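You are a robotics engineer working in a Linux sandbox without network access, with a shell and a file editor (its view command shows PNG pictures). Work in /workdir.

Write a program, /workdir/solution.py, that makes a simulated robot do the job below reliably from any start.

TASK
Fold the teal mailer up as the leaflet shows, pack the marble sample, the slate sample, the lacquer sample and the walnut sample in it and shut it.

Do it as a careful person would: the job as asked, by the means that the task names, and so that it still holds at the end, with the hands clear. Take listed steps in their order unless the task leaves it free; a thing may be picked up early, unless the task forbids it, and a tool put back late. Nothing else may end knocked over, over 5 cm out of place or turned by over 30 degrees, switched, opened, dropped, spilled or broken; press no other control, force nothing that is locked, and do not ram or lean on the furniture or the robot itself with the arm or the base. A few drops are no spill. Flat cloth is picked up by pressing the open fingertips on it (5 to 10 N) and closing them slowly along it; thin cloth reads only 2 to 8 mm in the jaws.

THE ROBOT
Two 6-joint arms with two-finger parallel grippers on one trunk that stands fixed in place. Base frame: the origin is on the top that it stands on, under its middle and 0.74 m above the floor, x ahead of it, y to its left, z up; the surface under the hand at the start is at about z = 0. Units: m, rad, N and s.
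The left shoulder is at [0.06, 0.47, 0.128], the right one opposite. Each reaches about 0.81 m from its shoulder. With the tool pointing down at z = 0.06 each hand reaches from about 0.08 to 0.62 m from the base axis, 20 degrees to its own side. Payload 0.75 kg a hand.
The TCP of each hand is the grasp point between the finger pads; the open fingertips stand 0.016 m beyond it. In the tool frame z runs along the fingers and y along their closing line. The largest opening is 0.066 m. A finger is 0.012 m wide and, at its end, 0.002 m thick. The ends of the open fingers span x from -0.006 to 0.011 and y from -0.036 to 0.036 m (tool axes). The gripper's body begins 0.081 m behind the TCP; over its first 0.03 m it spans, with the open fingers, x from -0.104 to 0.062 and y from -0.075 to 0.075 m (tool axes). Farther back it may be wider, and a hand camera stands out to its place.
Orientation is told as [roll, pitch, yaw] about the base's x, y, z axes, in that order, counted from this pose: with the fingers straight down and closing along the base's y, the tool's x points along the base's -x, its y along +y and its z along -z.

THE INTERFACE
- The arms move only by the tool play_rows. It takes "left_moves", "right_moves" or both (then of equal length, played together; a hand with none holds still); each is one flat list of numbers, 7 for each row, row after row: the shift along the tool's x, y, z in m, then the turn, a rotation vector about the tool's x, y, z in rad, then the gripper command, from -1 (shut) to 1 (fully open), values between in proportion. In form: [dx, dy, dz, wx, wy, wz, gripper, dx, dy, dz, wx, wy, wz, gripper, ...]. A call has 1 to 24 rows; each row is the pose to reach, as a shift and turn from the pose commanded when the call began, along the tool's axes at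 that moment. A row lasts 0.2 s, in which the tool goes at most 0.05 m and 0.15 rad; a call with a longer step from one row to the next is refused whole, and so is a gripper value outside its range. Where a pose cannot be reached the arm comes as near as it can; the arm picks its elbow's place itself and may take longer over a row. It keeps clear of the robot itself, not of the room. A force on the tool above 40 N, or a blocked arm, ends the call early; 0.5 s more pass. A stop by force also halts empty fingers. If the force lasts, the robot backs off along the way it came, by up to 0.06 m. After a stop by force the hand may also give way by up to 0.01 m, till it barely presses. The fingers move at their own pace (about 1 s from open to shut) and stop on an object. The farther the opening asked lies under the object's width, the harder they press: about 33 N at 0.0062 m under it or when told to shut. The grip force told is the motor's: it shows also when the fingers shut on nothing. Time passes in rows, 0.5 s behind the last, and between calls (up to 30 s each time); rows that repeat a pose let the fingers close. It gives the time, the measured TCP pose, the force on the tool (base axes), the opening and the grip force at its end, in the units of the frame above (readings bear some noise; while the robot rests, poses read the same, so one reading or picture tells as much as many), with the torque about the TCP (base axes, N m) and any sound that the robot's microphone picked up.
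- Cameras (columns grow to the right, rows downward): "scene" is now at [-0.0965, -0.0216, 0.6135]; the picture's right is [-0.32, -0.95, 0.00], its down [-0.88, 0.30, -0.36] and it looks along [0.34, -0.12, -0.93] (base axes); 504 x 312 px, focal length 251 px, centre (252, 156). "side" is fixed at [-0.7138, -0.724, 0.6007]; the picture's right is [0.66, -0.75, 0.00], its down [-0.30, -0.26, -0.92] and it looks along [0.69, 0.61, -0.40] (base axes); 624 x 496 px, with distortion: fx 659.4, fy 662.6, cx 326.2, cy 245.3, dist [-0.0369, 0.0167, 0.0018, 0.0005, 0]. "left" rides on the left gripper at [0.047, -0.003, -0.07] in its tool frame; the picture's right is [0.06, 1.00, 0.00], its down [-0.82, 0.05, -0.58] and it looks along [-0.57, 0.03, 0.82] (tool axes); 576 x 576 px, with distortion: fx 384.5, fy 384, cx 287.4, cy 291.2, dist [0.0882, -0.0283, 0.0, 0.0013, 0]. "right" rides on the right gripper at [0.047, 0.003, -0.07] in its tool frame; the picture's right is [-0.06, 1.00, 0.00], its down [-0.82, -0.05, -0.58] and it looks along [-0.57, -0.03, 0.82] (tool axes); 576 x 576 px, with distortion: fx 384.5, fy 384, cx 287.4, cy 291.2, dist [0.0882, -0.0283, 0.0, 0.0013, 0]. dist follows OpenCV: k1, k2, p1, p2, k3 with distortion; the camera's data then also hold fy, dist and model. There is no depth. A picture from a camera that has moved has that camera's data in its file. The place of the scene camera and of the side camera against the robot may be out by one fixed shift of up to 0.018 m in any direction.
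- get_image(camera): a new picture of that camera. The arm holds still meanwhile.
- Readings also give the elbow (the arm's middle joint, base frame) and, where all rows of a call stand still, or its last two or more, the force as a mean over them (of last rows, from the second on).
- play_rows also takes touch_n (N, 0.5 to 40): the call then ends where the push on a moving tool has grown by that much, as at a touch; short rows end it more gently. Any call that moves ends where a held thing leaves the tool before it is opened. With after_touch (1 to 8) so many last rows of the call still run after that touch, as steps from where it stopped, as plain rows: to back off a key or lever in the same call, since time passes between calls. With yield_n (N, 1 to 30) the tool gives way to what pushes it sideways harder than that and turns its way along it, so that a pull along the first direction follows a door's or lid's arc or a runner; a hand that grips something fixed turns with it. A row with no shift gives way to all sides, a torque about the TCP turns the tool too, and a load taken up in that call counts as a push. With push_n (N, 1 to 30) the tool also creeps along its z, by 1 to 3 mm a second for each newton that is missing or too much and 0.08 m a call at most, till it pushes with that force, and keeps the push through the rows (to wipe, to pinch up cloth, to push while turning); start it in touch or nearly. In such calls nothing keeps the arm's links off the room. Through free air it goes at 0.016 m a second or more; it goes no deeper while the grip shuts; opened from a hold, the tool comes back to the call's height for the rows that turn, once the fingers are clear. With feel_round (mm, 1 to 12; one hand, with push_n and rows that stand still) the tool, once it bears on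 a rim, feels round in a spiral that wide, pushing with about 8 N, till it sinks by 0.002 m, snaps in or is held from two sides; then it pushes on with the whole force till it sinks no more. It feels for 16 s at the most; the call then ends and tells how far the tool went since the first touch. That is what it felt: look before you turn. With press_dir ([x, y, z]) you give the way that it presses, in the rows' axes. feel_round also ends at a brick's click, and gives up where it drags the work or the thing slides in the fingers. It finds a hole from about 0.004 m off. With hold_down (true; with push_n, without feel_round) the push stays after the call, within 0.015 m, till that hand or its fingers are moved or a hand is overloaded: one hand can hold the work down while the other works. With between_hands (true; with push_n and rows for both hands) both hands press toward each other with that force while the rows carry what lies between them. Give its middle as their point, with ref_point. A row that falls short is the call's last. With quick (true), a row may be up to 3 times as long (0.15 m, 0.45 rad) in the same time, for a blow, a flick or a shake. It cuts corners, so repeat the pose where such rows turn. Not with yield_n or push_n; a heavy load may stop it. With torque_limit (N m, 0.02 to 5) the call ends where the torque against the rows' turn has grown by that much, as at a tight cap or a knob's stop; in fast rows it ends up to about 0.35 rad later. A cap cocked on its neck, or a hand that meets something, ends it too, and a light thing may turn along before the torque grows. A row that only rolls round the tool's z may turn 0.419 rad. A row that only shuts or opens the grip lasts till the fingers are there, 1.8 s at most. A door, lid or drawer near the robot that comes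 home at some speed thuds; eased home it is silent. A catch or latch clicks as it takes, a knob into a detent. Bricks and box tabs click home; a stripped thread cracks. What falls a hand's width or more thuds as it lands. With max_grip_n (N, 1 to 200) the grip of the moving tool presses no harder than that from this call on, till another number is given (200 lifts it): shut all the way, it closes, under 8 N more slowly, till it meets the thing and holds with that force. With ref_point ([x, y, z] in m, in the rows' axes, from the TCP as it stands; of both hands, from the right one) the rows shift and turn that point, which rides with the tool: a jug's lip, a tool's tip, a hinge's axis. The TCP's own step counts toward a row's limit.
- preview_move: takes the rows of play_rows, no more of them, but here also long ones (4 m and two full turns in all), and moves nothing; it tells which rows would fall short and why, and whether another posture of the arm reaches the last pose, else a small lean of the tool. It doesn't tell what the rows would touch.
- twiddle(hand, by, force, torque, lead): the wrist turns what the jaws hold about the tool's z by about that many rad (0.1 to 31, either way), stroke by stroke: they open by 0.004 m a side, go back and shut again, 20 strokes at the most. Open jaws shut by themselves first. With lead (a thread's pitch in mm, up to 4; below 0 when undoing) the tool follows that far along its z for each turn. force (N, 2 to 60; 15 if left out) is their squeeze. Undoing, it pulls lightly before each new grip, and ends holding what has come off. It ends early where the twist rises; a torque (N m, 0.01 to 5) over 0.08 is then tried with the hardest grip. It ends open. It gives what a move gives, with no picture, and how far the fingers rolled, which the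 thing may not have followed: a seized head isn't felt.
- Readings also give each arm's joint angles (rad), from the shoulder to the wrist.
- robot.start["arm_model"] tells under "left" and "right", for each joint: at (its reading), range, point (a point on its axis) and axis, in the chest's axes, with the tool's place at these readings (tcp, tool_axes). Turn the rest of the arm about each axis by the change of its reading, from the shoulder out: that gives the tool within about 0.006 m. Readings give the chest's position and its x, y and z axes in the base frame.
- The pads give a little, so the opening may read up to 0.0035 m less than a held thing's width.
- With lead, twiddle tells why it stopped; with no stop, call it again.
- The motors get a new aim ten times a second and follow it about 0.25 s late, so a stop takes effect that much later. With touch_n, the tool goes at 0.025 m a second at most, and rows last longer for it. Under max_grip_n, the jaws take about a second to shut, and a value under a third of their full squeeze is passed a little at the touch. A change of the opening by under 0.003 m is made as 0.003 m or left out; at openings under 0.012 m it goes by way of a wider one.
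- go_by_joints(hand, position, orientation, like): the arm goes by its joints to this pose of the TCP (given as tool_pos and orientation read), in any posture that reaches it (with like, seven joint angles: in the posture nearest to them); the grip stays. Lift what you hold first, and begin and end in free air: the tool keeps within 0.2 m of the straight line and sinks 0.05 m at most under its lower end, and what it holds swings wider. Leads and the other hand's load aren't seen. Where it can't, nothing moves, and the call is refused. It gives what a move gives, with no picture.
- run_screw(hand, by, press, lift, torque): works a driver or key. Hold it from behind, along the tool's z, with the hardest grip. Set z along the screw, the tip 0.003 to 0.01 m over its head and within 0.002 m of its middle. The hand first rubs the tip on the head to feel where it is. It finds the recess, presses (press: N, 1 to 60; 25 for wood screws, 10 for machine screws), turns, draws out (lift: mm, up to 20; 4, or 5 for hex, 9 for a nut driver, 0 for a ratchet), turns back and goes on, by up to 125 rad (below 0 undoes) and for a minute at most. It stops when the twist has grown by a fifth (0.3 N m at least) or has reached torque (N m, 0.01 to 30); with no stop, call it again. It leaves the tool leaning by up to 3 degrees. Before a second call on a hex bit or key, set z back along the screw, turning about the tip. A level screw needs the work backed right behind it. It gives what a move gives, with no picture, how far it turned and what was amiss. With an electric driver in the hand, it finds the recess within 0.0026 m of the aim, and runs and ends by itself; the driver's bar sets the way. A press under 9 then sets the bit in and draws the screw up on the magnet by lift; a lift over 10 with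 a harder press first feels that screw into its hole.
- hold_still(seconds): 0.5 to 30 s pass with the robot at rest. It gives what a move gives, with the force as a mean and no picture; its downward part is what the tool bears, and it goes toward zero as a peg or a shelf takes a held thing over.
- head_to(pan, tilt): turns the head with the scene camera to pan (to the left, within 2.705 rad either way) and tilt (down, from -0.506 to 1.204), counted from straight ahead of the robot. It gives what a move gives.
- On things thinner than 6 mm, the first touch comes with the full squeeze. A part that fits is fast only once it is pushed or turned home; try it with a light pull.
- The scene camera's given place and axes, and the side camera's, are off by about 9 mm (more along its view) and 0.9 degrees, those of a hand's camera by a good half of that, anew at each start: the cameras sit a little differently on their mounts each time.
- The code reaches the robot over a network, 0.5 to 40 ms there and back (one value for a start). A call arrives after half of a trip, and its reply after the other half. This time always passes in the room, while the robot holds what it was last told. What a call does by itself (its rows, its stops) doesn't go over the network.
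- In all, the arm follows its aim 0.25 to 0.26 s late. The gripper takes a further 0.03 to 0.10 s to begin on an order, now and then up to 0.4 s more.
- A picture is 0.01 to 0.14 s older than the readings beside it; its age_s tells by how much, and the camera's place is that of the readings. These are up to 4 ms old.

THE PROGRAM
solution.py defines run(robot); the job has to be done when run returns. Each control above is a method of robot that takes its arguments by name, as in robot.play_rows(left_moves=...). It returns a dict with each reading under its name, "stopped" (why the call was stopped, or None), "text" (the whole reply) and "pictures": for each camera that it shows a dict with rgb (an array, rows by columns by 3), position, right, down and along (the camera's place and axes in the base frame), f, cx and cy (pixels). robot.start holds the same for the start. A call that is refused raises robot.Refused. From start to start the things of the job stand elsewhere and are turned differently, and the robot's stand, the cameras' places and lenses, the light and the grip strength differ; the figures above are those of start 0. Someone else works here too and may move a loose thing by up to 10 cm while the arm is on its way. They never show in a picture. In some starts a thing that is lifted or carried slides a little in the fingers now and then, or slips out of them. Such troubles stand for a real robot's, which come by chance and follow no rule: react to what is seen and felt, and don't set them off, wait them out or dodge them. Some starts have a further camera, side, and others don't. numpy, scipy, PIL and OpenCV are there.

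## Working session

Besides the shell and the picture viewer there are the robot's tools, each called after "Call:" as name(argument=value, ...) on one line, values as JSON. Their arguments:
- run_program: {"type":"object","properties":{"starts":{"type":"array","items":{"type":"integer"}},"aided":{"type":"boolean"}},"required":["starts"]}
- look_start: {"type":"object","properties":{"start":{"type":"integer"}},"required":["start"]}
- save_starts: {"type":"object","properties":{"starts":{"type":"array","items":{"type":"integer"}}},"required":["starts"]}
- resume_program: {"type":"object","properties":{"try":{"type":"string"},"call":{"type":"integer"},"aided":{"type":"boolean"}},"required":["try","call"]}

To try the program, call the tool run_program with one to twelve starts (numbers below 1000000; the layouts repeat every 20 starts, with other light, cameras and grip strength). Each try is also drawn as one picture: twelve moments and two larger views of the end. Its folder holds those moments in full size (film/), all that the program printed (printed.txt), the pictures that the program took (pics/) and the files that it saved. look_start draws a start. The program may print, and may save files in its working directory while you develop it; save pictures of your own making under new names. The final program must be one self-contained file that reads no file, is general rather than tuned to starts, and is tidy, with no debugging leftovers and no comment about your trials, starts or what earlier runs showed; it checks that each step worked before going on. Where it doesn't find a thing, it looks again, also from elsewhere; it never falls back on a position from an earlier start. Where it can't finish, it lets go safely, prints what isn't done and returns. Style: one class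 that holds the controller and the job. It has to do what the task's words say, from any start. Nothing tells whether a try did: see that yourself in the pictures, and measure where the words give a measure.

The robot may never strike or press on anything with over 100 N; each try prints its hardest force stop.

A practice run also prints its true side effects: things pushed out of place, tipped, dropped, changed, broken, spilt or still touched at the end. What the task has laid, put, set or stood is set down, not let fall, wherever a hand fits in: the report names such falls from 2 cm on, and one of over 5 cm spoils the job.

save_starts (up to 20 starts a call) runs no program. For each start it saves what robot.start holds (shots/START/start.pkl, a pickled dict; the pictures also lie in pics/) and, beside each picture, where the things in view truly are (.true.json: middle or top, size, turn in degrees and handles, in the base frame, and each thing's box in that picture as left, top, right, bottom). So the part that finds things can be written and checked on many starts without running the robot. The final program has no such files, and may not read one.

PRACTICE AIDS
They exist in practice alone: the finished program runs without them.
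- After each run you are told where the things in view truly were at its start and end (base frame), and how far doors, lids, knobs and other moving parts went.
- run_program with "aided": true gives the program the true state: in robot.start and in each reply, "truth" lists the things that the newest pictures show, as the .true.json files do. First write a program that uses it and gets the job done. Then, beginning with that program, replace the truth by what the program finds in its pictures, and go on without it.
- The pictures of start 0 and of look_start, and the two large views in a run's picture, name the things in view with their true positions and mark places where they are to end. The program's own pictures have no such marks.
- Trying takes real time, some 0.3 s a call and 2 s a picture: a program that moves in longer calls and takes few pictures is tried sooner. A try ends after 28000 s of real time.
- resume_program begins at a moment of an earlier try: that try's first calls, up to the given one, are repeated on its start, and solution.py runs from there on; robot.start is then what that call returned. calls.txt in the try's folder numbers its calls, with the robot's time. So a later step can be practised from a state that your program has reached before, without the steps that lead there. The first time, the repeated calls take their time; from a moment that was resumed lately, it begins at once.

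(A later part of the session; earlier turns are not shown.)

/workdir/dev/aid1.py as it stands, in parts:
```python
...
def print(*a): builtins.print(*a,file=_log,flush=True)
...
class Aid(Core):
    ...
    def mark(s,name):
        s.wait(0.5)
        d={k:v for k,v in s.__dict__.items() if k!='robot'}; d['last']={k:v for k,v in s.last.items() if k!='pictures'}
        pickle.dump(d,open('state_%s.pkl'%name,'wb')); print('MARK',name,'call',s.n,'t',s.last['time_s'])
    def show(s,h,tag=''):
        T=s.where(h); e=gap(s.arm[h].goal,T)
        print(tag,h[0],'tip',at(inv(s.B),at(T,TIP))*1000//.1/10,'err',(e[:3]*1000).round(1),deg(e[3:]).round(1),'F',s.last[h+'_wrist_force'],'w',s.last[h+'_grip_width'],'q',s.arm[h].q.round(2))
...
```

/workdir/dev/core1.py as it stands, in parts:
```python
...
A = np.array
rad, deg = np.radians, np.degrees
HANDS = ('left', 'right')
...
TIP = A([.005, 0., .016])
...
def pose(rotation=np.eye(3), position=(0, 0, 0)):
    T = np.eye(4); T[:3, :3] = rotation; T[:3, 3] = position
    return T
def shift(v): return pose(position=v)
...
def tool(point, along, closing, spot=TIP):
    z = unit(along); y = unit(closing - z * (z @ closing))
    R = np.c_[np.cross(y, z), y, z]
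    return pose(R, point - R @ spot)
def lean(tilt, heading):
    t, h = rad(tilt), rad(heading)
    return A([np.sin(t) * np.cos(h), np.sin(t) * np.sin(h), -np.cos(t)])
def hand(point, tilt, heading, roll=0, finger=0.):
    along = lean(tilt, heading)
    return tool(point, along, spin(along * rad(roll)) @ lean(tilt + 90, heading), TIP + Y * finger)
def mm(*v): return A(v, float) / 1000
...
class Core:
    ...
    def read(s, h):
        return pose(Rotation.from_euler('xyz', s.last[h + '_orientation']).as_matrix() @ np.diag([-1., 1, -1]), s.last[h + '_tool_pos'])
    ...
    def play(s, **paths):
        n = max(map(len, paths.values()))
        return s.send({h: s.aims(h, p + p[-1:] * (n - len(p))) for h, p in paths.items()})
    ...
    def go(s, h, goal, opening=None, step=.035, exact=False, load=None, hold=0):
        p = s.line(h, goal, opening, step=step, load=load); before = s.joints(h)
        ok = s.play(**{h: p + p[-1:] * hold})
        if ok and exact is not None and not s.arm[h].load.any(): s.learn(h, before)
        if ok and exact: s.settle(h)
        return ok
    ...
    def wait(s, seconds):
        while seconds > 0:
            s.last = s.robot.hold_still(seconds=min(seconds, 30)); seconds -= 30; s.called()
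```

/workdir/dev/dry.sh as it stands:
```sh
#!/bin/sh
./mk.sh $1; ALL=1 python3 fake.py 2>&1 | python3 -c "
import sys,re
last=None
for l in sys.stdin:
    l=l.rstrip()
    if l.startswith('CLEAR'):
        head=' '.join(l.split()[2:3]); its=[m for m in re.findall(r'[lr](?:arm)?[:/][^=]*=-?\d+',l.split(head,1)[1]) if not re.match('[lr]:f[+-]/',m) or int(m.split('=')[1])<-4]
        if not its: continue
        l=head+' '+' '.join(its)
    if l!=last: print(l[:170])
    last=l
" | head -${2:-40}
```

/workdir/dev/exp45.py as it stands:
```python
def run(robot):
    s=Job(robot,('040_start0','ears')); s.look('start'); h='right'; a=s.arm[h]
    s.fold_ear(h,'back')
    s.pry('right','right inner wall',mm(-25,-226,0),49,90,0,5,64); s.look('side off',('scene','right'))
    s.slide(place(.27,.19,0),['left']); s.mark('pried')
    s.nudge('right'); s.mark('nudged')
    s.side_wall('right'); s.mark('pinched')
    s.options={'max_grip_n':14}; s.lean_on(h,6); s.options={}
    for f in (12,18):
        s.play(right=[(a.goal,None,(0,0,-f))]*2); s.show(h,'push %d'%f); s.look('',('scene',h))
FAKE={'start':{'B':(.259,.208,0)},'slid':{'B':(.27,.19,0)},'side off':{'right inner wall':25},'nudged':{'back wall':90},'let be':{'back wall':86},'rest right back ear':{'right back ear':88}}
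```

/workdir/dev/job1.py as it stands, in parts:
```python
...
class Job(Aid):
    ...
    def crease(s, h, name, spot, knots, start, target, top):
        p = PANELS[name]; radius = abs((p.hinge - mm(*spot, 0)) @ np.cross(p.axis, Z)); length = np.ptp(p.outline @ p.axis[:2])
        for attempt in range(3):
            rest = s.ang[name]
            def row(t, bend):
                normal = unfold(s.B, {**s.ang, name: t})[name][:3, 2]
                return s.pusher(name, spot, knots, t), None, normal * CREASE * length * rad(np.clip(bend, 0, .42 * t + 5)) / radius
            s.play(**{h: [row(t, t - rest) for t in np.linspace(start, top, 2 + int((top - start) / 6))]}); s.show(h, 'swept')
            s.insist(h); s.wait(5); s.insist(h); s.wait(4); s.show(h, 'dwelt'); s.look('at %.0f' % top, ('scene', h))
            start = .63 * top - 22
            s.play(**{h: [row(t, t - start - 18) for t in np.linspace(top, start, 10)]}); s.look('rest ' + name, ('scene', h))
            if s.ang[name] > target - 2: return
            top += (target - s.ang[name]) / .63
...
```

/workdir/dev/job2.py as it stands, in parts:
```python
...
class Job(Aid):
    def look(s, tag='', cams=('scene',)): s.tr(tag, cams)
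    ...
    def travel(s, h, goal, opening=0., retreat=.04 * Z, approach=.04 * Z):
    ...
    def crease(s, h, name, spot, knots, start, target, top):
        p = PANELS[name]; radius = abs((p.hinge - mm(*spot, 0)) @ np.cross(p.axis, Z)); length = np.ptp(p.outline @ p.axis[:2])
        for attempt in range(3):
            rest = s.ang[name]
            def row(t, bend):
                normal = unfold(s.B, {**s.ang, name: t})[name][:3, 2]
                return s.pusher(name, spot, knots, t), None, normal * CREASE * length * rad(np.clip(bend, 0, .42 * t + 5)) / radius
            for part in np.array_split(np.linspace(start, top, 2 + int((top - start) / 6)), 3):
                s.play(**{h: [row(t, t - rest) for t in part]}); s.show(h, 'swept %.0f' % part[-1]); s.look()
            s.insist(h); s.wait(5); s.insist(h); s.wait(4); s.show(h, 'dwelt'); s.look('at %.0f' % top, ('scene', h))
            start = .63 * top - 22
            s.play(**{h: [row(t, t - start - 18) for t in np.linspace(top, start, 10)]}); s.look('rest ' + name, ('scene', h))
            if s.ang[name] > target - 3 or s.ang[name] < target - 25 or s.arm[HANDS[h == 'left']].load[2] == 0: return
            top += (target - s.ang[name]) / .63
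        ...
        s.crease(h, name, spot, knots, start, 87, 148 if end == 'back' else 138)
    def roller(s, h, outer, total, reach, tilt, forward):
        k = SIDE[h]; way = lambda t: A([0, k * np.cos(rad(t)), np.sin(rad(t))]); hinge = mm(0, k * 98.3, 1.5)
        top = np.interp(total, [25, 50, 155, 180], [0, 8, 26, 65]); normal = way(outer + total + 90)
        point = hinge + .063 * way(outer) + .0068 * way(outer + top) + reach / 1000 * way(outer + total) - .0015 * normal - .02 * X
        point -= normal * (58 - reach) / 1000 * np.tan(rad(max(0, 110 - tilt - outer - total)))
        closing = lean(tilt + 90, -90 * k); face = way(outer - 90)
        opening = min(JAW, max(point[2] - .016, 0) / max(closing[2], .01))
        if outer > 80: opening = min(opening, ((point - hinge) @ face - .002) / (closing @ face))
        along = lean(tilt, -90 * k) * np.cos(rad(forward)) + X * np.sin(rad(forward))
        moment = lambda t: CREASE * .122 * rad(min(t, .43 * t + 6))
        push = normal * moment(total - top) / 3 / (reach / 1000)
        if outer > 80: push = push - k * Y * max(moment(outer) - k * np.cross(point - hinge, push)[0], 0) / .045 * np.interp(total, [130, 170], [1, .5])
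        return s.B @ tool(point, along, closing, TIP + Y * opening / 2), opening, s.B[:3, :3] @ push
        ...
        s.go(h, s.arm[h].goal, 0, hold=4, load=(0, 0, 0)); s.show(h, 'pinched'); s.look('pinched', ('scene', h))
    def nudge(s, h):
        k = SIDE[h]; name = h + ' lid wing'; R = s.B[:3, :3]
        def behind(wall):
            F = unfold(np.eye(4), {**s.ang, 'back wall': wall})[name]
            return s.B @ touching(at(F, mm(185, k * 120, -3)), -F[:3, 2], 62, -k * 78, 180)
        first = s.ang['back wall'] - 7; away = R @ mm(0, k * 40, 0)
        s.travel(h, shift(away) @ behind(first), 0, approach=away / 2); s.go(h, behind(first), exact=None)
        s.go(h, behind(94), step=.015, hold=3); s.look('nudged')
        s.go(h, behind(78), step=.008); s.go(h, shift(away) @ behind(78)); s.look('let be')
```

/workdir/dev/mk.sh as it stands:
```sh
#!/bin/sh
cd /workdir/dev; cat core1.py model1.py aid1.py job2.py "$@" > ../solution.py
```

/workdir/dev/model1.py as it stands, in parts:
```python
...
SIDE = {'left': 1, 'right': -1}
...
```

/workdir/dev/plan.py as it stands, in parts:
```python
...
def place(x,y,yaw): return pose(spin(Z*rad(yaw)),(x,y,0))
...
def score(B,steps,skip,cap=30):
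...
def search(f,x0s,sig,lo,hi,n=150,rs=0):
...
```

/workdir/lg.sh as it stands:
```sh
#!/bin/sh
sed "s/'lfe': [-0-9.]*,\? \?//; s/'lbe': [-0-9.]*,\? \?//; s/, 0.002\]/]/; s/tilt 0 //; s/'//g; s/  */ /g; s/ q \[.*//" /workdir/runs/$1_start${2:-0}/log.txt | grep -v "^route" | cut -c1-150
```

```bash
cd /workdir; ./lg.sh 045
```

```text
TR start t 276.4 [0.259, 0.208] -0.5 {rfe: 88.8, fwa: 89.9, rbe: 78.6, bwa: 73.0}
behind r tip [ 37.3 -122.7 26. ] err [-1.4 -0.5 -2.1] [-0.4 0.2 0.1] F [1.3, 3.2, -3.0] w 0.0
swept 85 r tip [ 30. -102.4 30.7] err [0.1 0.3 0.6] [-0.1 0. -0.1] F [-3.0, -6.5, 0.4] w 0.0
TR t 284.1 [0.259, 0.209] -0.5 {rbe: 86.2, rfe: 88.8, fwa: 90.0, bwa: 73.1}
swept 119 r tip [ 32.2 -76.2 26.5] err [ 4.3 -0.3 -2.1] [-0.1 -0. -0.6] F [-1.6, -8.1, 1.3] w 0.0
TR t 285.9 [0.259, 0.209] -0.5 {rbe: 123.2, rfe: 88.7, fwa: 90.0, bwa: 73.2}
swept 148 r tip [ 43.1 -60.5 20.3] err [ 4.8 -2.4 -4.4] [-0.6 -0.3 -0.2] F [-3.6, -8.1, 0.9] w 0.0
TR t 287.4 [0.259, 0.209] -0.5 {rbe: 153.6, fwa: 90.0, rfe: 88.7, bwa: 73.2}
dwelt r tip [ 37.1 -56.9 27.1] err [-1.1 0.9 2.3] [0.3 0.1 0.1] F [2.3, 4.5, -3.4] w 0.0
TR at 148 t 301.7 [0.259, 0.209] -0.5 {rbe: 146.3, fwa: 90.1, rfe: 88.7, bwa: 72.8}
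TR rest right back ear t 304.3 [0.259, 0.209] -0.5 {rbe: 87.4, fwa: 90.1, rfe: 71.2, bwa: 72.7}
lean 5 r tip [ -24.6 -219. 25.1] err [ 0. -0.2 -0.2] [ 0. 0.1 -0.1] F [-2.0, -2.7, 10.6] w 0.0645
slid r tip [ -21.7 -208.5 25.4] err [ 3.2 -4.7 0.2] [-0.5 0. -0.6] F [-4.8, -24.5, 17.1] w 0.066
pried r tip [ -18.7 -170.1 84.3] err [ 6.2 -0.8 4.1] [ 0.7 -0.4 -0.7] F [-1.4, -10.5, 8.2] w 0.0651
TR pried t 326.2 [0.26, 0.212] 0.3 {fwa: 90.5, riwa: 58.4, rwat: 7.6, rfe: 71.2, rbe: 87.3}
TR side off t 327.0 [0.26, 0.212] 0.3 {fwa: 90.6, riwa: 25.6, rfe: 71.2, rbe: 87.3, bwa: 72.7}
TR slid t 328.5 [0.273, 0.187] 0.0 {fwa: 90.0, riwa: 25.6, rfe: 71.2, rbe: 87.3, bwa: 72.7}
slid l tip [-62.7 52.6 32.8] err [ 0.7 2.3 -0.5] [ 0.3 -0.3 0.2] F [-1.0, 3.0, 4.1] w 0.0018
lean 15 l tip [-62.8 53.2 32.7] err [-0.1 0.6 -0.1] [ 0.1 -0.1 0. ] F [0.8, -3.7, 14.6] w 0.0018
MARK pried call 269 t 331.8
TR nudged t 343.8 [0.273, 0.188, 0.004] -0.2 tilt 2 {rlwi: 3.7, fwa: 92.0, rbe: 87.3, bwa: 92.2, l: 1.9, riwa: 25.6}
TR let be t 346.1 [0.273, 0.188] -0.2 {fwa: 89.7, rlwi: 1.5, lowa: 0.6, rbe: 87.3, bwa: 88.9, riwa: 25.6, }
MARK nudged call 279 t 347.1
 r tip [ -14. -214.5 8.7] err [ 5.9 -2.5 0.8] [-0.1 0.1 -0.9] F [-3.2, -11.1, 3.7] w 0.0
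TR under t 358.3 [0.273, 0.189] 0.0 {riwa: 28.3, fwa: 89.8, lowa: 0.6, rfe: 71.3, bwa: 88.6, rbe: 87.3}
[ 0. 48. 46. 45. 0.] r tip [ -17.5 -209.7 24.4] err [ 2.4 1.6 -0.1] [-0. -0.2 -0.2] F [0.2, -2.3, -2.5] w 0.0246
TR t 360.1 [0.272, 0.19] -0.5 tilt 1 {riwa: 40.5, fwa: 90.8, rwat: 5.7, rowa: 4.1, rfe: 71.3, rbe: 87.3, bwa: 87.7}
[20. 60. 44. 45. 0.] r tip [ -18.6 -198.1 40.9] err [ 1.3 -2.2 -5.1] [-0.6 0.3 -0.6] F [1.3, -4.6, -3.9] w 0.0657
TR t 361.8 [0.272, 0.189] -0.5 {riwa: 55.1, rwat: 12.7, fwa: 88.4, rowa: 13.6, rfe: 72.1, rbe: 87.3, bwa: 87.3}
[51. 70. 42. 45. 8.] r tip [ -20.1 -145.6 67.2] err [-0. -1.4 -2.6] [-0.3 0.1 0.1] F [-1.9, -8.3, 1.2] w 0.066
TR t 363.6 [0.272, 0.189] -0.7 {riwa: 66.4, fwa: 89.2, rwat: 9.8, rfe: 73.6, rowa: 12.0, rbe: 87.3, rlwi: 1.5}
[80. 78. 40. 40. 14.] r tip [ -18. -100.9 60.5] err [ 1.9 -3.1 -4.8] [-0.7 0.1 -0.3] F [-1.5, -8.3, 1.1] w 0.066
TR t 365.3 [0.272, 0.189] -0.5 {rfe: 74.1, riwa: 130.0, fwa: 89.3, rbe: 87.3, rowa: 11.5, rwat: 9.9, rlwi: 1.5}
[90. 92. 40. 28. 20.] r tip [-24.4 -76.7 52.8] err [-4.2 1.8 -6.6] [-0. 0.2 0.5] F [-1.0, -7.5, 0.5] w 0.0489
TR t 367.1 [0.272, 0.189] -0.6 {rfe: 88.5, fwa: 89.5, rbe: 87.3, rowa: 4.4, riwa: 64.6, rwat: 1.9, rlwi: 1.5, bwa: 86.6}
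[ 90. 125. 40. 12. 24.] r tip [-25.9 -78.3 35.9] err [-5.6 3.1 -9.1] [0.2 0.8 0.2] F [-1.1, -10.2, 0.6] w 0.039
TR t 368.8 [0.272, 0.189] -0.6 {rfe: 90.1, fwa: 89.6, rbe: 87.3, rowa: 4.4, rwat: 1.9, riwa: 64.6, rlwi: 1.5, bwa: 86.6}
[ 90. 160. 38. 4. 25.] r tip [-22. -89. 26.6] err [-1.7 1.4 -7.5] [-0.6 0.6 0.2] F [-0.9, -6.5, 0.5] w 0.0201
TR t 370.7 [0.272, 0.189] -0.5 {rfe: 88.8, rbe: 87.3, fwa: 89.7, rowa: 4.4, rwat: 1.9, riwa: 64.6, rlwi: 1.4, bwa: 86.6}
[ 90. 180. 38. 2. 25.] r tip [-21.3 -93.7 23.3] err [-1.2 1.9 -5.8] [-0.4 0.2 0.2] F [-0.9, -6.9, 1.0] w 0.0087
TR t 372.9 [0.272, 0.19] -0.5 {rfe: 89.0, rowa: 4.4, rbe: 87.3, fwa: 89.8, rwat: 1.8, riwa: 64.6, rlwi: 1.4, bwa: 86.6}
pinched r tip [-21.3 -94.7 23.2] err [-1.3 1.2 -6. ] [-0.8 0. 0.4] F [1.1, 5.4, 4.4] w 0.0018
TR pinched t 374.5 [0.272, 0.19] -0.5 {rfe: 91.3, rowa: 4.4, rbe: 87.3, fwa: 89.9, rwat: 1.8, riwa: 64.6, rlwi: 1.4, bwa: 86.6}
MARK pinched call 316 t 375.5
lean 6 r tip [-20.3 -95.2 21.5] err [ 1. -0.3 -1.7] [-0.3 0.1 -0.2] F [0.5, -6.7, 13.0] w 0.0024
push 12 r tip [-19.9 -95.4 20.7] err [ 1.5 -0.5 -2.5] [-0.1 0.4 -0.4] F [0.9, -3.6, 16.9] w 0.0024
TR t 377.2 [0.272, 0.19] -0.5 {rfe: 90.6, rowa: 4.4, rbe: 87.3, fwa: 92.2, rwat: 1.8, riwa: 64.6, rlwi: 1.4, bwa: 86.6}
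push 18 r tip [-20.8 -95.7 16.1] err [ 0.9 -0.8 -7. ] [ 0. 1.5 -0.8] F [2.1, 0.4, 20.0] w 0.0024
TR t 378.8 [0.272, 0.19] -0.7 {rfe: 90.1, rowa: 4.4, rbe: 87.3, fwa: 92.2, rwat: 1.8, riwa: 64.6, rlwi: 1.4, bwa: 86.6}
```

```bash
cd /workdir/dev; python3 - <<'E'
s=open('job2.py').read()
s=s.replace("""            start = .63 * top - 22
            s.play(**{h: [row(t, t - start - 18) for t in np.linspace(top, start, 10)]})""","""            start = .63 * top - 12
            s.play(**{h: [row(t, t - start - 8) for t in np.linspace(top, start, 9)]})""")
s=s.replace("""            for part in np.array_split(np.linspace(start, top, 2 + int((top - start) / 6)), 3):
                s.play(**{h: [row(t, t - rest) for t in part]}); s.show(h, 'swept %.0f' % part[-1]); s.look()
""","""            s.play(**{h: [row(t, t - rest) for t in np.linspace(start, top, 2 + int((top - start) / 6))]})
""")
open('job2.py','w').write(s)
E
sed -i "s/'040_start0','ears'/'040_start0','upright'/; s/    s.fold_ear(h,'back')/    s.fold_ear(h,'back'); s.fold_ear(h,'front'); s.mark('ears')/; s/'rest right back ear'/'rest right front ear':{'right front ear':88},'rest right back ear'/" exp45.py; ./dry.sh exp45.py | head
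```

```text
play<go<travel<fold_ear:431 r:f-/table=-14 r:f+/table=-9 r:f-/right wall top=-8 r:f-/right outer wall=-8
route right cost 0.27 trials 7 rows 24 ends [0.022 0.03 ]
play<go<fold_ear:432 r:lim5=4
play<crease<fold_ear:433 r:f-/right back ear=-7 r:f+/right back ear=-5
play<crease<fold_ear:433 r:cube/right lid wing=5
play<crease<fold_ear:433 r:cube/right back ear=0
route right cost 0.09 trials 6 rows 9 ends [0.03  0.023]
play<crease<fold_ear:433 r:f-/right front ear=-8 r:f+/right front ear=-5
play<crease<fold_ear:433 r:f-/front wall=-12 r:f+/right front ear=-5 r:f+/front wall=-5 r:f-/right front ear=-5
MARK ears call 187 t 261.40000000000003
```

Call:
resume_program(try="040_start0", call=167, aided=true)

```text
start 0: the program ran to its end; ended at 355 s after 124 calls; force stops 0; side effects: mailer front is still touched; mailer right side is still touched; mailer right inner is still touched; picture: runs/046_start0/film.png
truly, at the start (base frame, m): teal mailer middle [0.125, 0.146, 0.002], turned -92.0 degrees; marble sample middle [0.141, -0.23, 0.014], turned 179.0 degrees; teal mailer inside top [0.129, 0.146, 0.003], turned -92.0 degrees; slate sample middle [0.056, -0.318, 0.014], turned 179.0 degrees; lacquer sample middle [0.063, -0.225, 0.014], turned 173.0 degrees; walnut sample middle [0.134, -0.324, 0.014], turned 173.0 degrees; fingertip towel middle [0.454, 0.679, 0.019], its own corners [[0.475, 0.755, 0.003], [0.546, 0.674, 0.003], [0.334, 0.617, 0.003], [0.465, 0.736, 0.029]], 33% lying open; teal mailer left lid wing middle [0.315, 0.249, 0.002], turned to 0.0 degrees (shut 90.0, open 0.0); blue pyjama top middle [0.324, -0.4, 0.029], its own corners (two of the hem, then the upper outer ends) [[0.372, -0.42, 0.002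], [0.306, -0.414, 0.001], [0.238, -0.42, 0.001], [0.389, -0.362, 0.001]], the middle of its top edge [0.269, -0.385, 0.022], 20% lying open; fingertip towel middle [0.28, 0.71, 0.023], its own corners [[0.336, 0.695, 0.003], [0.292, 0.608, 0.003], [0.227, 0.621, 0.003], [0.358, 0.745, 0.003]], 27% lying open; teal mailer left back ear middle [0.222, 0.265, 0.002], turned to 0.0 degrees (shut 90.0, open 0.0); teal mailer left inner wall middle [0.133, 0.345, 0.002], turned to 0.0 degrees (shut 90.0, open 0.0); teal mailer left wall top middle [0.132, 0.311, 0.002], turned to 0.0 degrees (shut 90.0, open 0.0); sample board middle [0.098, -0.274, 0.005], turned 176.0 degrees; teal mailer left outer wall middle [0.13, 0.276, 0.002], turned to 0.0 degrees (shut 90.0, open 0.0); teal mailer tuck flap middle [0.397, 0.135, 0.002], turned to -0.0 degrees (shut 90.0, open 0.0)
truly, at the end (base frame, m): teal mailer middle [0.276, 0.194, 0.002], turned -89.0 degrees; marble sample middle [0.141, -0.23, 0.014], turned 179.0 degrees; teal mailer inside top [0.28, 0.194, 0.003], turned -89.0 degrees; slate sample middle [0.056, -0.318, 0.014], turned 179.0 degrees; lacquer sample middle [0.063, -0.225, 0.014], turned 173.0 degrees; walnut sample middle [0.134, -0.324, 0.014], turned 173.0 degrees; teal mailer right front ear middle [0.245, 0.098, 0.032], turned to 90.0 degrees (shut 90.0, open 0.0); teal mailer right inner wall middle [0.278, 0.102, 0.037], turned to 121.9 degrees (shut 90.0, open 0.0); teal mailer right outer wall middle [0.279, 0.096, 0.033], turned to 90.5 degrees (shut 90.0, open 0.0); teal mailer right wall top middle [0.279, 0.099, 0.066], turned to 57.3 degrees (shut 90.0, open 0.0); teal mailer right back ear middle [0.314, 0.1, 0.033], turned to 90.0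 degrees (shut 90.0, open 0.0); teal mailer front wall middle [0.215, 0.192, 0.033], turned to 90.3 degrees (shut 90.0, open 0.0); teal mailer left front ear middle [0.205, 0.313, 0.032], turned to -15.7 degrees (shut 90.0, open 0.0); teal mailer left outer wall middle [0.273, 0.324, 0.002], turned to 0.4 degrees (shut 90.0, open 0.0); teal mailer right lid wing middle [0.343, 0.085, 0.125], turned to 1.4 degrees (shut 90.0, open 0.0); teal mailer back wall middle [0.339, 0.195, 0.033], turned to 88.1 degrees (shut 90.0, open 0.0)
truly, parts that move: teal mailer left lid wing turns from 90 (shut) to 0 (open) degrees: 0 at the start, 0 to 0.2 on the way, 0.2 at the end; teal mailer left back ear turns from 90 (shut) to 0 (open) degrees: 0 at the start, -16.3 to 0 on the way, -16.2 at the end; teal mailer left inner wall turns from 90 (shut) to 0 (open) degrees: 0 at the start, 0 to 0 on the way, -0 at the end; teal mailer left wall top turns from 90 (shut) to 0 (open) degrees: 0 at the start, 0 to 0 on the way, 0 at the end; teal mailer left outer wall turns from 90 (shut) to 0 (open) degrees: 0 at the start, 0 to 0.5 on the way, 0.4 at the end; teal mailer tuck flap turns from 90 (shut) to 0 (open) degrees: -0 at the start, -1.2 to -0 on the way, -1.2 at the end; teal mailer right back ear turns from 90 (shut) to 0 (open) degrees: 3 at the start, -36.2 to 152.3 on the way, 90 at the end; teal mailer front wall turns from 90 (shut) to 0 (open) degrees: -0 at the start, -0 to 150 on the way, 90.3 at the end
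```

```bash
cd /workdir; ./lg.sh 046 | sed 's/err.*F/F/'
```

```text
TR start t 207.4 [0.26, 0.207] -0.4 {rbe: 18.5, fwa: 90.2, rfe: -15.8}
behind r tip [ 73.6 -138.6 18.4] F [-3.4, -6.0, 0.1] w 0.0
dwelt r tip [ 33.1 -57.8 21.4] F [2.8, 8.0, -2.0] w 0.0
TR at 148 t 239.3 [0.26, 0.208] -0.4 {rbe: 145.2, fwa: 90.0, bwa: 78.8, rfe: -15.8}
TR rest right back ear t 241.7 [0.26, 0.208] -0.5 {rbe: 86.8, fwa: 90.0, rfe: -15.8, bwa: 78.8}
behind r tip [ -93.7 -128.2 20. ] F [1.5, 4.7, -2.5] w 0.0
dwelt r tip [-25.2 -67.6 16.6] F [2.2, 2.4, -2.6] w 0.0
TR at 138 t 270.7 [0.259, 0.208] -0.5 {rfe: 141.6, fwa: 89.7, rbe: 86.7, bwa: 78.8}
TR rest right front ear t 273.1 [0.259, 0.208] -0.5 {rfe: 92.0, fwa: 89.8, rbe: 86.7, bwa: 78.8}
MARK ears call 210 t 274.1
lean 5 r tip [ -22.3 -219.3 25.3] F [-0.4, -1.1, 8.3] w 0.0645
slid r tip [ -21.1 -209. 25.5] F [-3.4, -21.3, 15.6] w 0.066
pried r tip [ -18.5 -170.8 83.9] F [-1.2, -10.0, 8.4] w 0.0654
TR pried t 296.5 [0.26, 0.211] -0.0 {fwa: 90.5, riwa: 57.0, rwat: 8.1, rfe: 92.0, rbe: 86.6, bwa: 78.8}
TR side off t 297.2 [0.26, 0.211] 0.0 {fwa: 90.5, riwa: 24.9, rfe: 92.0, rbe: 86.6, bwa: 78.8}
TR slid t 298.6 [0.274, 0.188] -0.0 {fwa: 90.2, riwa: 24.9, rfe: 92.0, rbe: 86.6, bwa: 78.8}
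slid l tip [-62.1 52.4 32.8] F [-1.9, 3.0, 6.4] w 0.0018
lean 15 l tip [-62.3 52.4 32.8] F [0.7, -5.0, 17.2] w 0.0018
MARK pried call 233 t 301.7
TR nudged t 314.7 [0.274, 0.188, 0.004] 0.0 tilt 2 {rlwi: 3.7, fwa: 92.2, rbe: 86.6, bwa: 92.2, l: 1.9, riwa: 24.9}
TR let be t 316.9 [0.274, 0.188] 0.0 {fwa: 90.1, rlwi: 1.5, rbe: 86.6, bwa: 88.9, riwa: 24.9, }
MARK nudged call 243 t 317.9
 r tip [ -16. -218.3 7.4] F [-5.3, -18.2, 6.0] w 0.0
TR under t 330.0 [0.275, 0.191] 0.4 {riwa: 24.2, fwa: 90.5, rwat: -0.7, bwa: 88.5, rfe: 91.9, rbe: 86.6, }
[ 0. 48. 46. 45. 0.] r tip [ -16.5 -210.1 25.7] F [2.0, -1.2, -2.6] w 0.0252
TR t 332.2 [0.276, 0.193] 0.9 {riwa: 41.2, fwa: 90.8, rwat: 6.5, rowa: 3.3, rfe: 91.9, rbe: 86.6, bwa: 88.3, }
[20. 60. 44. 45. 0.] r tip [ -19.7 -195.4 44.3] F [-0.5, -3.0, -3.2] w 0.0657
TR t 334.0 [0.276, 0.193] 0.9 {riwa: 51.3, rwat: 10.9, fwa: 90.7, rowa: 20.2, rfe: 91.9, rbe: 86.6, bwa: 88.3, rlwi: 1.5}
[51. 70. 42. 45. 8.] r tip [ -19.5 -144.6 70.4] F [-1.9, -6.5, 1.6] w 0.0657
TR t 335.7 [0.276, 0.193] 0.9 {riwa: 54.5, rwat: 11.7, fwa: 90.7, rowa: 52.6, rfe: 91.9, rbe: 86.6, rlwi: 1.5, bwa: 88.3}
[80. 78. 40. 40. 14.] r tip [-19.2 -98. 65.1] F [-1.4, -5.8, 1.5] w 0.066
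TR t 337.6 [0.276, 0.193] 0.9 {rwat: 12.5, riwa: 65.1, rowa: 79.2, rfe: 91.9, fwa: 90.7, rbe: 88.5, rlwi: 1.5, bwa: 87.9}
[90. 92. 40. 28. 20.] r tip [-19.3 -78.5 57.8] F [-1.0, -11.4, 4.4] w 0.0495
TR t 339.3 [0.276, 0.193] 0.9 {rwat: 13.3, riwa: 78.5, rfe: 91.9, rowa: 90.4, fwa: 90.6, rbe: 91.1, rlwi: 1.5, bwa: 87.8}
 TEXT stopped in row 6 (right hand): the held thing left the tool; the commanded pose is now the measured one
 TEXT stopped in row 1 (right hand): the held thing left the tool; the commanded pose is now the measured one
[ 90. 125. 40. 12. 24.] r tip [-17.2 -80.6 43.1] F [0.8, -5.2, 3.4] w 0.039
TR t 343.7 [0.276, 0.193] 0.9 {rwat: 9.1, riwa: 115.2, rfe: 91.9, rowa: 90.4, fwa: 90.5, rbe: 90.0, rlwi: 1.4, bwa: 87.8}
 TEXT stopped in row 6 (right hand): the held thing left the tool; the commanded pose is now the measured one
[ 90. 160. 38. 4. 25.] r tip [-16.1 -89.9 39.7] F [-0.8, -9.6, 4.9] w 0.0198
TR t 346.7 [0.276, 0.193] 1.4 {rwat: 11.2, riwa: 140.3, rfe: 90.0, rowa: 90.4, rbe: 90.0, fwa: 90.4, rlwi: 1.4, bwa: 87.8}
[ 90. 180. 38. 2. 25.] r tip [-17.5 -92.5 39.3] F [-1.8, -9.0, 6.0] w 0.0141
TR t 348.9 [0.276, 0.193] 1.4 {rwat: 29.8, riwa: 133.1, rfe: 90.2, rowa: 90.5, rbe: 90.2, fwa: 90.4, rlwi: 1.4, bwa: 87.8}
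pinched r tip [-17.5 -93.8 39.3] F [-1.3, -1.7, 11.0] w 0.0108
TR pinched t 350.5 [0.276, 0.194] 1.4 {rwat: 40.5, riwa: 129.6, rfe: 90.2, rowa: 90.5, rbe: 90.1, fwa: 90.4, rlwi: 1.4, bwa: 87.9}
MARK pinched call 284 t 351.5
lean 6 r tip [-17.4 -94.9 38.5] F [-0.2, -7.4, 8.6] w 0.0096
push 12 r tip [-17.2 -95.1 37.9] F [1.8, 1.4, 17.7] w 0.0093
TR t 353.7 [0.276, 0.194] 1.4 {rwat: 53.4, riwa: 123.1, rowa: 90.4, rfe: 90.1, rbe: 90.0, fwa: 90.3, rlwi: 1.4, bwa: 88.0}
push 18 r tip [-18.9 -95.8 28.6] F [2.6, 0.3, 15.8] w 0.0096
TR t 354.6 [0.276, 0.194] 1.4 {rfe: 90.0, riwa: 121.9, rowa: 90.5, rwat: 57.3, rbe: 90.0, fwa: 90.3, rlwi: 1.4, bwa: 88.1}
```

```bash
cd /workdir/dev; cat > p15.py <<'E'
from plan import *
import sys
exec(open('job2.py').read().split('class Job')[0])
side=sys.argv[1]; k=SIDE[side]; o=HANDS[side=='left']
B=place(.275,.19,0) if k<0 else place(.26,.09,0)
ang={'back wall':88,'front wall':88}
for s_ in (['right'] if k<0 else HANDS): ang.update({s_+' outer wall':90,s_+' wall top':70,s_+' inner wall':110,s_+' front ear':90,s_+' back ear':90})
def pinch(u,fw,flip,tilt=2):
    along=lean(tilt,-90*k)*np.cos(rad(fw))+X*np.sin(rad(fw))
    return tool(mm(u,k*95.3,36),along,flip*lean(tilt+90,-90*k))
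skip=[(h,side+' '+n) for h in HANDS for n in('outer wall','wall top','inner wall','front ear','back ear')]
def f(x):
    return score(B,[(0,ang,{side:(pinch(x[0],x[1],FL),.009),o:(hand(mm(x[2],k*93.5,69),*x[3:6]),0)})],skip)
for FL in (1,-1):
  for roll in (-90,90):
    x0=[[-25,30,20,t,k*hd,roll] for t in(15,30,45) for hd in (60,90,120)]
    r=search(f,x0,A([6,5,8,5,12,10]),[-35,0,-45,0,-180,roll-60],[35,45,45,50,180,roll+60],n=150)
    print(side,FL,r,flush=True)
E
python3 p15.py right & python3 p15.py left; wait
```

```text
right 1 [(np.float64(2.21), [-35.0, 45.0, 15.0, 45.0, -95.0, -98.0], -11, 'l:rail/lid@0'), (np.float64(2.84), [-27.0, 31.0, 45.0, 41.0, -134.0, -127.0], -12, 'l:rail/lid@0')]
left 1 [(np.float64(2.33), [-13.0, 40.0, 23.0, 34.0, 94.0, -84.0], -11, 'r:rail/lid@0'), (np.float64(2.09), [-34.0, 45.0, 20.0, 44.0, 89.0, -89.0], -11, 'r:rail/lid@0')]
right 1 [(np.float64(2.23), [-35.0, 45.0, 14.0, 40.0, -97.0, 82.0], -11, 'l:rail/lid@0'), (np.float64(2.17), [-35.0, 45.0, 27.0, 39.0, -87.0, 92.0], -11, 'l:rail/lid@0')]
left 1 [(np.float64(2.37), [-2.0, 45.0, 28.0, 35.0, 89.0, 99.0], -11, 'r:rail/lid@0'), (np.float64(2.11), [-35.0, 45.0, 22.0, 39.0, 88.0, 89.0], -11, 'r:rail/lid@0')]
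right -1 [(np.float64(2.14), [-34.0, 45.0, 13.0, 41.0, -94.0, -95.0], -11, 'l:rail/lid@0'), (np.float64(2.14), [-35.0, 44.0, 15.0, 36.0, -93.0, -95.0], -11, 'l:rail/lid@0')]
left -1 [(np.float64(2.2), [-33.0, 45.0, 28.0, 45.0, 88.0, -89.0], -11, 'r:rail/lid@0'), (np.float64(2.28), [-26.0, 34.0, 11.0, 50.0, 96.0, -150.0], -6, 'r:cube/lid@0')]
right -1 [(np.float64(2.28), [-32.0, 40.0, 22.0, 24.0, -87.0, 98.0], -12, 'l:rail/lid@0'), (np.float64(1.65), [-35.0, 45.0, -3.0, 43.0, -94.0, 35.0], -8, 'r:f-/front wall@0')]
left -1 [(np.float64(2.47), [-12.0, 45.0, 31.0, 37.0, 89.0, 96.0], -11, 'r:rail/lid@0'), (np.float64(2.18), [-35.0, 45.0, 27.0, 39.0, 88.0, 89.0], -11, 'r:rail/lid@0')]
```

```bash
cd /workdir/dev; python3 - <<'E'
s=open('job2.py').read()
a=s.index("    def roller"); b=s.index("    def nudge")
s=s[:a]+'''    def roller(s, h, outer, top, inner, reach, tilt, forward, opening, inward, down):
        k = SIDE[h]; way = lambda t: A([0, k * np.cos(rad(t)), np.sin(rad(t))]); hinge = mm(-20, k * 98.3, 1.5)
        total = outer + top + inner; normal = way(total + 90)
        point = hinge + .063 * way(outer) + .0068 * way(outer + top) + reach / 1000 * way(total) - .0015 * normal
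        point -= normal * (58 - reach) / 1000 * np.tan(rad(max(0, 110 - tilt - total)))
        closing = lean(tilt + 90, -90 * k); opening /= 1000
        if outer == 90: opening = min(opening, ((hinge - point)[1] * k + .002) / abs(closing[1])) if tilt < 54 else opening
        along = lean(tilt, -90 * k) * np.cos(rad(forward)) + X * np.sin(rad(forward))
        return s.B @ tool(point, along, closing, TIP + Y * opening / 2), opening, s.B[:3, :3] @ A([0, -k * inward, -down])
    ROLL = A([(0, 0, 36, 46, 44, 0, 0, 0, 0), (0, 6, 42, 46, 45, 0, 20, 1, 0), (20, 11, 50, 40, 45, 0, 24, 1.5, 0), (51, 12, 52, 25, 48, 0, 24, 2, 1),
              (78, 12, 45, 10, 52, 0, 24, 3, 1), (90, 14, 40, 5, 55, 0, 24, 5, 3), (90, 45, 40, 5, 55, 0, 24, 9, 9), (90, 70, 40, 5, 55, 0, 24, 7, 16),
              (90, 90, 35, 7, 55, 0, 23, 5, 20), (90, 88, 42, 20, 40, 16, 66, 4, 4), (90, 85, 55, 38, 12, 24, 66, 3, 2), (90, 85, 78, 38, 4, 25, 66, 2, 2), (90, 90, 90, 38, 2, 25, 66, 0, 3)])
    def side_wall(s, h):
        k = SIDE[h]; R = s.B[:3, :3]; way = s.ROLL
        under = s.B @ hand(mm(-20, k * 212, 8), 45, -90 * k)
        s.travel(h, shift(R @ mm(0, k * 25, 0)) @ under, 0, R @ mm(-20, k * 10, 0)); s.go(h, shift(R @ mm(0, k * 25, 0)) @ under, exact=True); s.go(h, under, step=.008); s.show(h); s.look('under', ('scene', h))
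        for i, (a, b) in enumerate(zip(way, way[1:])):
            ok = s.play(**{h: [s.roller(h, *(a + (b - a) * t)) for t in np.linspace(0, 1, 7)[1:]]})
            if i > 2: s.show(h, str(b[:4])); s.look('', ('scene', h))
            if i == 7: s.wait(8); s.look('dwelt', ('scene', h)); s.mark('corner')
            if not ok: return
        s.go(h, s.arm[h].goal, 0, hold=4, load=(0, 0, 0)); s.show(h, 'pinched'); s.look('pinched', ('scene', h))
'''+s[b:]
open('job2.py','w').write(s)
E
cat > exp47.py <<'E'
def run(robot):
    s=Job(robot,('046_start0','nudged')); s.look('start'); h='right'; a=s.arm[h]
    s.side_wall('right'); s.mark('pinched')
    s.wait(3); s.look('',('scene',h))
E
./dry.sh exp47.py; cat > ../lg.sh <<'E'
#!/bin/sh
sed "s/'lfe': [-0-9.]*,\? \?//; s/'lbe': [-0-9.]*,\? \?//; s/'rlwi': 1.[0-9],\? \?//; s/, 0.002\]/]/; s/tilt 0 //; s/'//g; s/  */ /g; s/ q \[.*//; s/\(err \[[^]]*\]\) \[[^]]*\]/\1/; s/; the commanded pose.*//" /workdir/runs/$1_start${2:-0}/log.txt | grep -v "^route" | cut -c1-150
E
```

```text
route right cost 0.31 trials 8 rows 19 ends [ 0.03 -0.01]
MARK corner call 258 t 349.4999999999999
play<side_wall:451 r:rail/right inner wall=4 r:d405/right lid wing=5
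play<side_wall:451 r:d405/right lid wing=2
MARK pinched call 264 t 358.29999999999984
 time 361.29999999999984
```

Call:
resume_program(try="046_start0", call=243, aided=true)

```text
start 0: the program ran to its end; ended at 366 s after 50 calls; force stops 0; side effects: mailer front is still touched; mailer right inner is still touched; picture: runs/047_start0/film.png
truly, at the start (base frame, m): teal mailer middle [0.125, 0.146, 0.002], turned -92.0 degrees; marble sample middle [0.141, -0.23, 0.014], turned 179.0 degrees; teal mailer inside top [0.129, 0.146, 0.003], turned -92.0 degrees; slate sample middle [0.056, -0.318, 0.014], turned 179.0 degrees; lacquer sample middle [0.063, -0.225, 0.014], turned 173.0 degrees; walnut sample middle [0.134, -0.324, 0.014], turned 173.0 degrees; fingertip towel middle [0.454, 0.679, 0.019], its own corners [[0.475, 0.755, 0.003], [0.546, 0.674, 0.003], [0.334, 0.617, 0.003], [0.465, 0.736, 0.029]], 33% lying open; teal mailer left lid wing middle [0.315, 0.249, 0.002], turned to 0.0 degrees (shut 90.0, open 0.0); blue pyjama top middle [0.324, -0.4, 0.029], its own corners (two of the hem, then the upper outer ends) [[0.372, -0.42, 0.002], [0.306, -0.414, 0.001], [0.238, -0.42, 0.001], [0.389, -0.362, 0.001]], the middle of its top edge [0.269, -0.385, 0.022], 20% lying open; fingertip towel middle [0.28, 0.71, 0.023], its own corners [[0.336, 0.695, 0.003], [0.292, 0.608, 0.003], [0.227, 0.621, 0.003], [0.358, 0.745, 0.003]], 27% lying open; teal mailer left back ear middle [0.222, 0.265, 0.002], turned to 0.0 degrees (shut 90.0, open 0.0); teal mailer left inner wall middle [0.133, 0.345, 0.002], turned to 0.0 degrees (shut 90.0, open 0.0); teal mailer left wall top middle [0.132, 0.311, 0.002], turned to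 0.0 degrees (shut 90.0, open 0.0); sample board middle [0.098, -0.274, 0.005], turned 176.0 degrees; teal mailer left outer wall middle [0.13, 0.276, 0.002], turned to 0.0 degrees (shut 90.0, open 0.0); teal mailer tuck flap middle [0.397, 0.135, 0.002], turned to -0.0 degrees (shut 90.0, open 0.0)
truly, at the end (base frame, m): teal mailer middle [0.276, 0.193, 0.002], turned -89.0 degrees; marble sample middle [0.141, -0.23, 0.014], turned 179.0 degrees; teal mailer inside top [0.28, 0.193, 0.003], turned -89.0 degrees; slate sample middle [0.056, -0.318, 0.014], turned 179.0 degrees; lacquer sample middle [0.063, -0.225, 0.014], turned 173.0 degrees; walnut sample middle [0.134, -0.324, 0.014], turned 173.0 degrees; teal mailer right inner wall middle [0.277, 0.094, 0.063], turned to 109.7 degrees (shut 90.0, open 0.0); teal mailer right wall top middle [0.277, 0.064, 0.06], turned to 8.5 degrees (shut 90.0, open 0.0); teal mailer right front ear middle [0.23, 0.12, 0.032], turned to 146.6 degrees (shut 90.0, open 0.0); teal mailer front wall middle [0.214, 0.192, 0.033], turned to 90.3 degrees (shut 90.0, open 0.0); teal mailer right outer wall middle [0.277, 0.08, 0.029], turned to 61.9 degrees (shut 90.0, open 0.0); teal mailer left front ear middle [0.206, 0.314, 0.032], turned to -15.6 degrees (shut 90.0, open 0.0); teal mailer right back ear middle [0.322, 0.121, 0.032], turned to 144.0 degrees (shut 90.0, open 0.0); teal mailer right lid wing middle [0.337, 0.083, 0.125], turned to 1.4 degrees (shut 90.0, open 0.0); teal mailer left outer wall middle [0.274, 0.323, 0.002], turned to 0.4 degrees (shut 90.0, open 0.0); teal mailer lid middle [0.336, 0.194, 0.124], turned to 1.2 degrees (shut 90.0, open 0.0)
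truly, parts that move: teal mailer left lid wing turns from 90 (shut) to 0 (open) degrees: 0 at the start, 0 to 0.2 on the way, 0.2 at the end; teal mailer left back ear turns from 90 (shut) to 0 (open) degrees: 0 at the start, -16.3 to 0 on the way, -16.2 at the end; teal mailer left inner wall turns from 90 (shut) to 0 (open) degrees: 0 at the start, 0 to 0 on the way, -0 at the end; teal mailer left wall top turns from 90 (shut) to 0 (open) degrees: 0 at the start, 0 to 0 on the way, 0 at the end; teal mailer left outer wall turns from 90 (shut) to 0 (open) degrees: 0 at the start, 0 to 0.5 on the way, 0.4 at the end; teal mailer tuck flap turns from 90 (shut) to 0 (open) degrees: -0 at the start, -0 to -0 on the way, -0 at the end; teal mailer right outer wall turns from 90 (shut) to 0 (open) degrees: -0 at the start, -0.1 to 61.9 on the way, 61.9 at the end; teal mailer right wall top turns from 90 (shut) to 0 (open) degrees: 0.3 at the start, -0.7 to 13.2 on the way, 8.5 at the end
```

```bash
cd /workdir; ./lg.sh 047
```

```text
TR start t 317.9 [0.274, 0.188] 0.0 {fwa: 90.1, rbe: 86.6, bwa: 88.9, riwa: 24.9, }
 r tip [ -16.9 -218.6 5.9] err [ 3. -6.5 -2. ] F [-4.8, -18.0, 7.3] w 0.0
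TR under t 328.3 [0.275, 0.191] 0.4 {riwa: 23.6, fwa: 90.5, rwat: -0.7, bwa: 88.5, rfe: 91.9, rbe: 86.6}
[78. 12. 45. 10.] r tip [ -19.6 -110.5 73.2] err [0.4 2.2 4.6] F [-2.3, -7.6, 7.0] w 0.0231
TR t 335.4 [0.275, 0.192] 0.8 {rwat: 13.2, riwa: 101.9, rowa: 57.3, fwa: 90.7, rfe: 91.9, rbe: 86.6, bwa: 88.3}
[90. 14. 40. 5.] r tip [-20.9 -96. 73. ] err [-0.8 4.3 7.5] F [-1.1, -7.5, 7.6] w 0.0228
TR t 337.1 [0.275, 0.192] 0.8 {riwa: 109.3, rwat: 10.6, rfe: 92.0, rowa: 51.0, fwa: 90.7, bwa: 88.2}
[90. 45. 40. 5.] r tip [-19.9 -90.1 72.7] err [ 0.1 5.3 11. ] F [-1.4, -10.6, 15.9] w 0.0219
TR t 338.9 [0.275, 0.193] 0.8 {riwa: 109.7, rwat: 10.3, rfe: 97.0, rowa: 51.3, fwa: 90.6, l: 1.4}
[90. 70. 40. 5.] r tip [-19.7 -88.8 72.2] err [ 0.2 4.6 15.3] F [-2.2, -12.5, 24.6] w 0.021
TR t 340.6 [0.275, 0.193] 0.7 {riwa: 109.7, rwat: 10.1, rfe: 112.5, rowa: 53.0, fwa: 90.5, l: 1.4}
[90. 90. 35. 7.] r tip [-19.5 -87.6 72. ] err [ 0.4 3.8 19.4] F [-5.8, -20.3, 31.9] w 0.0207
TR t 342.3 [0.276, 0.193] 0.7 {riwa: 109.7, rwat: 9.9, rowa: 54.4, fwa: 90.6, rfe: 125.3, rbe: 120.2, }
TR dwelt t 350.9 [0.276, 0.193] 0.7 {riwa: 109.7, rwat: 9.6, rowa: 56.2, fwa: 90.3, rfe: 135.8, rbe: 128.3, }
MARK corner call 274 t 351.9
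[90. 88. 42. 20.] r tip [-19.2 -77.4 75. ] err [ 0.6 9.6 31.9] F [-4.4, -17.0, 22.3] w 0.0312
TR t 353.6 [0.276, 0.193] 0.9 {riwa: 109.7, rwat: 9.1, fwa: 90.5, rfe: 149.7, rowa: 58.9, rbe: 143.2, l: 1.4}
[90. 85. 55. 38.] r tip [-19.7 -70.4 68.4] err [-0.3 11.8 34.9] F [-1.8, -12.2, 22.4] w 0.0342
TR t 355.5 [0.276, 0.193] 0.6 {riwa: 109.7, fwa: 90.4, rfe: 151.7, rwat: 9.0, rowa: 59.7, rbe: 146.6, l: 1.4}
[90. 85. 78. 38.] r tip [-19.4 -76.6 65.3] err [-0. 11.9 36.7] F [-1.7, -11.6, 23.5] w 0.021
TR t 357.2 [0.276, 0.193] 0.6 {riwa: 109.7, rfe: 150.0, fwa: 90.3, rwat: 9.0, rowa: 59.7, rbe: 146.0, l: 1.4}
[90. 90. 90. 38.] r tip [-19.3 -82.3 64.2] err [ 0.1 11.9 37.8] F [-2.5, -1.6, 29.3] w 0.0102
TR t 359.5 [0.276, 0.193] 0.6 {riwa: 109.8, rwat: 9.0, rfe: 145.3, fwa: 90.0, rowa: 59.5, rbe: 141.9, l: 1.3}
pinched r tip [-18.9 -83.6 63.7] err [ 0.5 10.7 37.2] F [-3.8, -11.2, 23.0] w 0.0
TR pinched t 361.0 [0.276, 0.193] 0.6 {riwa: 109.8, rwat: 8.5, rfe: 150.1, fwa: 90.3, rowa: 61.4, rbe: 147.4, l: 1.2}
MARK pinched call 290 t 362.1
TR t 365.6 [0.276, 0.193] 0.6 {riwa: 109.7, rwat: 8.5, rfe: 146.6, fwa: 90.3, rowa: 61.9, rbe: 144.0, l: 1.2}
```

```bash
cd /workdir/dev; python3 - <<'E'
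s=open('job2.py').read()
a=s.index("    ROLL = "); b=s.index("    def nudge")
s=s[:a]+'''    RAISE = A([(0, 0, 36, 46, 44, 0, 0, 0, 0), (0, 6, 42, 46, 45, 0, 0, 1, 0), (20, 11, 50, 44, 45, 0, 0, 1.5, 0), (50, 12, 52, 42, 45, 0, 0, 2, 1), (70, 12, 52, 42, 45, 0, 0, 2, 1)])
    CORNER = A([(22, 0, 26, 4, 48, 0, 10, 0, 0), (45, 2, 26, 4, 52, 0, 22, 1, 0), (70, 4, 28, 4, 55, 0, 24, 2, 0), (90, 10, 30, 4, 55, 0, 24, 5, 2), (90, 45, 35, 4, 55, 0, 24, 9, 9), (90, 70, 35, 4, 55, 0, 24, 7, 16),
              (90, 90, 35, 7, 55, 0, 23, 5, 20)])
    PINCH = A([(90, 90, 35, 7, 55, 0, 23, 5, 20), (90, 88, 42, 20, 40, 18, 66, 4, 4), (90, 85, 55, 38, 12, 26, 66, 3, 2), (90, 85, 78, 38, 4, 26, 66, 2, 2), (90, 90, 90, 38, 2, 26, 66, 0, 3)])
    def stroke(s, h, way, watch=True):
        for a, b in zip(way, way[1:]):
            ok = s.play(**{h: [s.roller(h, *(a + (b - a) * t)) for t in np.linspace(0, 1, 7)[1:]]})
            if watch: s.show(h, str(b[:4])); s.look('', ('scene', h))
    def side_wall(s, h):
        k = SIDE[h]; R = s.B[:3, :3]
        under = s.B @ hand(mm(-20, k * 212, 8), 45, -90 * k)
        s.travel(h, shift(R @ mm(0, k * 25, 0)) @ under, 0, R @ mm(-20, k * 10, 0)); s.go(h, shift(R @ mm(0, k * 25, 0)) @ under, exact=True); s.go(h, under, step=.008)
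        s.stroke(h, s.RAISE, False); s.wait(3); s.look('raised')
        s.go(h, s.roller(h, 15, 0, 26, 42, 45, 0, 0, 0, 0)[0], step=.02, load=(0, 0, 0)); s.look('released')
        first, opening, _ = s.roller(h, *s.CORNER[0]); s.go(h, shift(R @ mm(0, k * 10, 0)) @ first, opening); s.go(h, first, exact=True); s.mark('half')
        s.stroke(h, s.CORNER); s.wait(8); s.look('dwelt', ('scene', h)); s.mark('corner')
        s.stroke(h, s.PINCH)
        s.go(h, s.arm[h].goal, 0, hold=4, load=(0, 0, 0)); s.show(h, 'pinched'); s.look('pinched', ('scene', h))
'''+s[b:]
open('job2.py','w').write(s)
E
cat >> exp47.py <<'E'
FAKE={'raised':{'right outer wall':70,'right wall top':12,'right inner wall':52},'released':{'right outer wall':36,'right wall top':0,'right inner wall':26}}
E
./dry.sh exp47.py
```

```text
route right cost 0.31 trials 8 rows 19 ends [ 0.03 -0.01]
MARK half call 257 t 340.9999999999999
play<stroke<side_wall:458 r:f+/right inner wall=-7
play<stroke<side_wall:458 r:f-/right inner wall=-11 r:cube/right inner wall=5
play<stroke<side_wall:458 r:f-/right inner wall=-7 r:rail/right inner wall=-3
play<stroke<side_wall:458 r:rail/right inner wall=-8 r:f-/right inner wall=-6
play<stroke<side_wall:458 r:rail/right inner wall=-13 r:f-/right inner wall=-6
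MARK corner call 265 t 359.6999999999998
play<stroke<side_wall:459 r:rail/right inner wall=-12 r:f-/right inner wall=-11 r:f-/right wall top=-6 r:f-/right outer wall=-5
play<stroke<side_wall:459 r:rail/right inner wall=-13
MARK pinched call 271 t 368.4999999999998
 time 371.4999999999998
```

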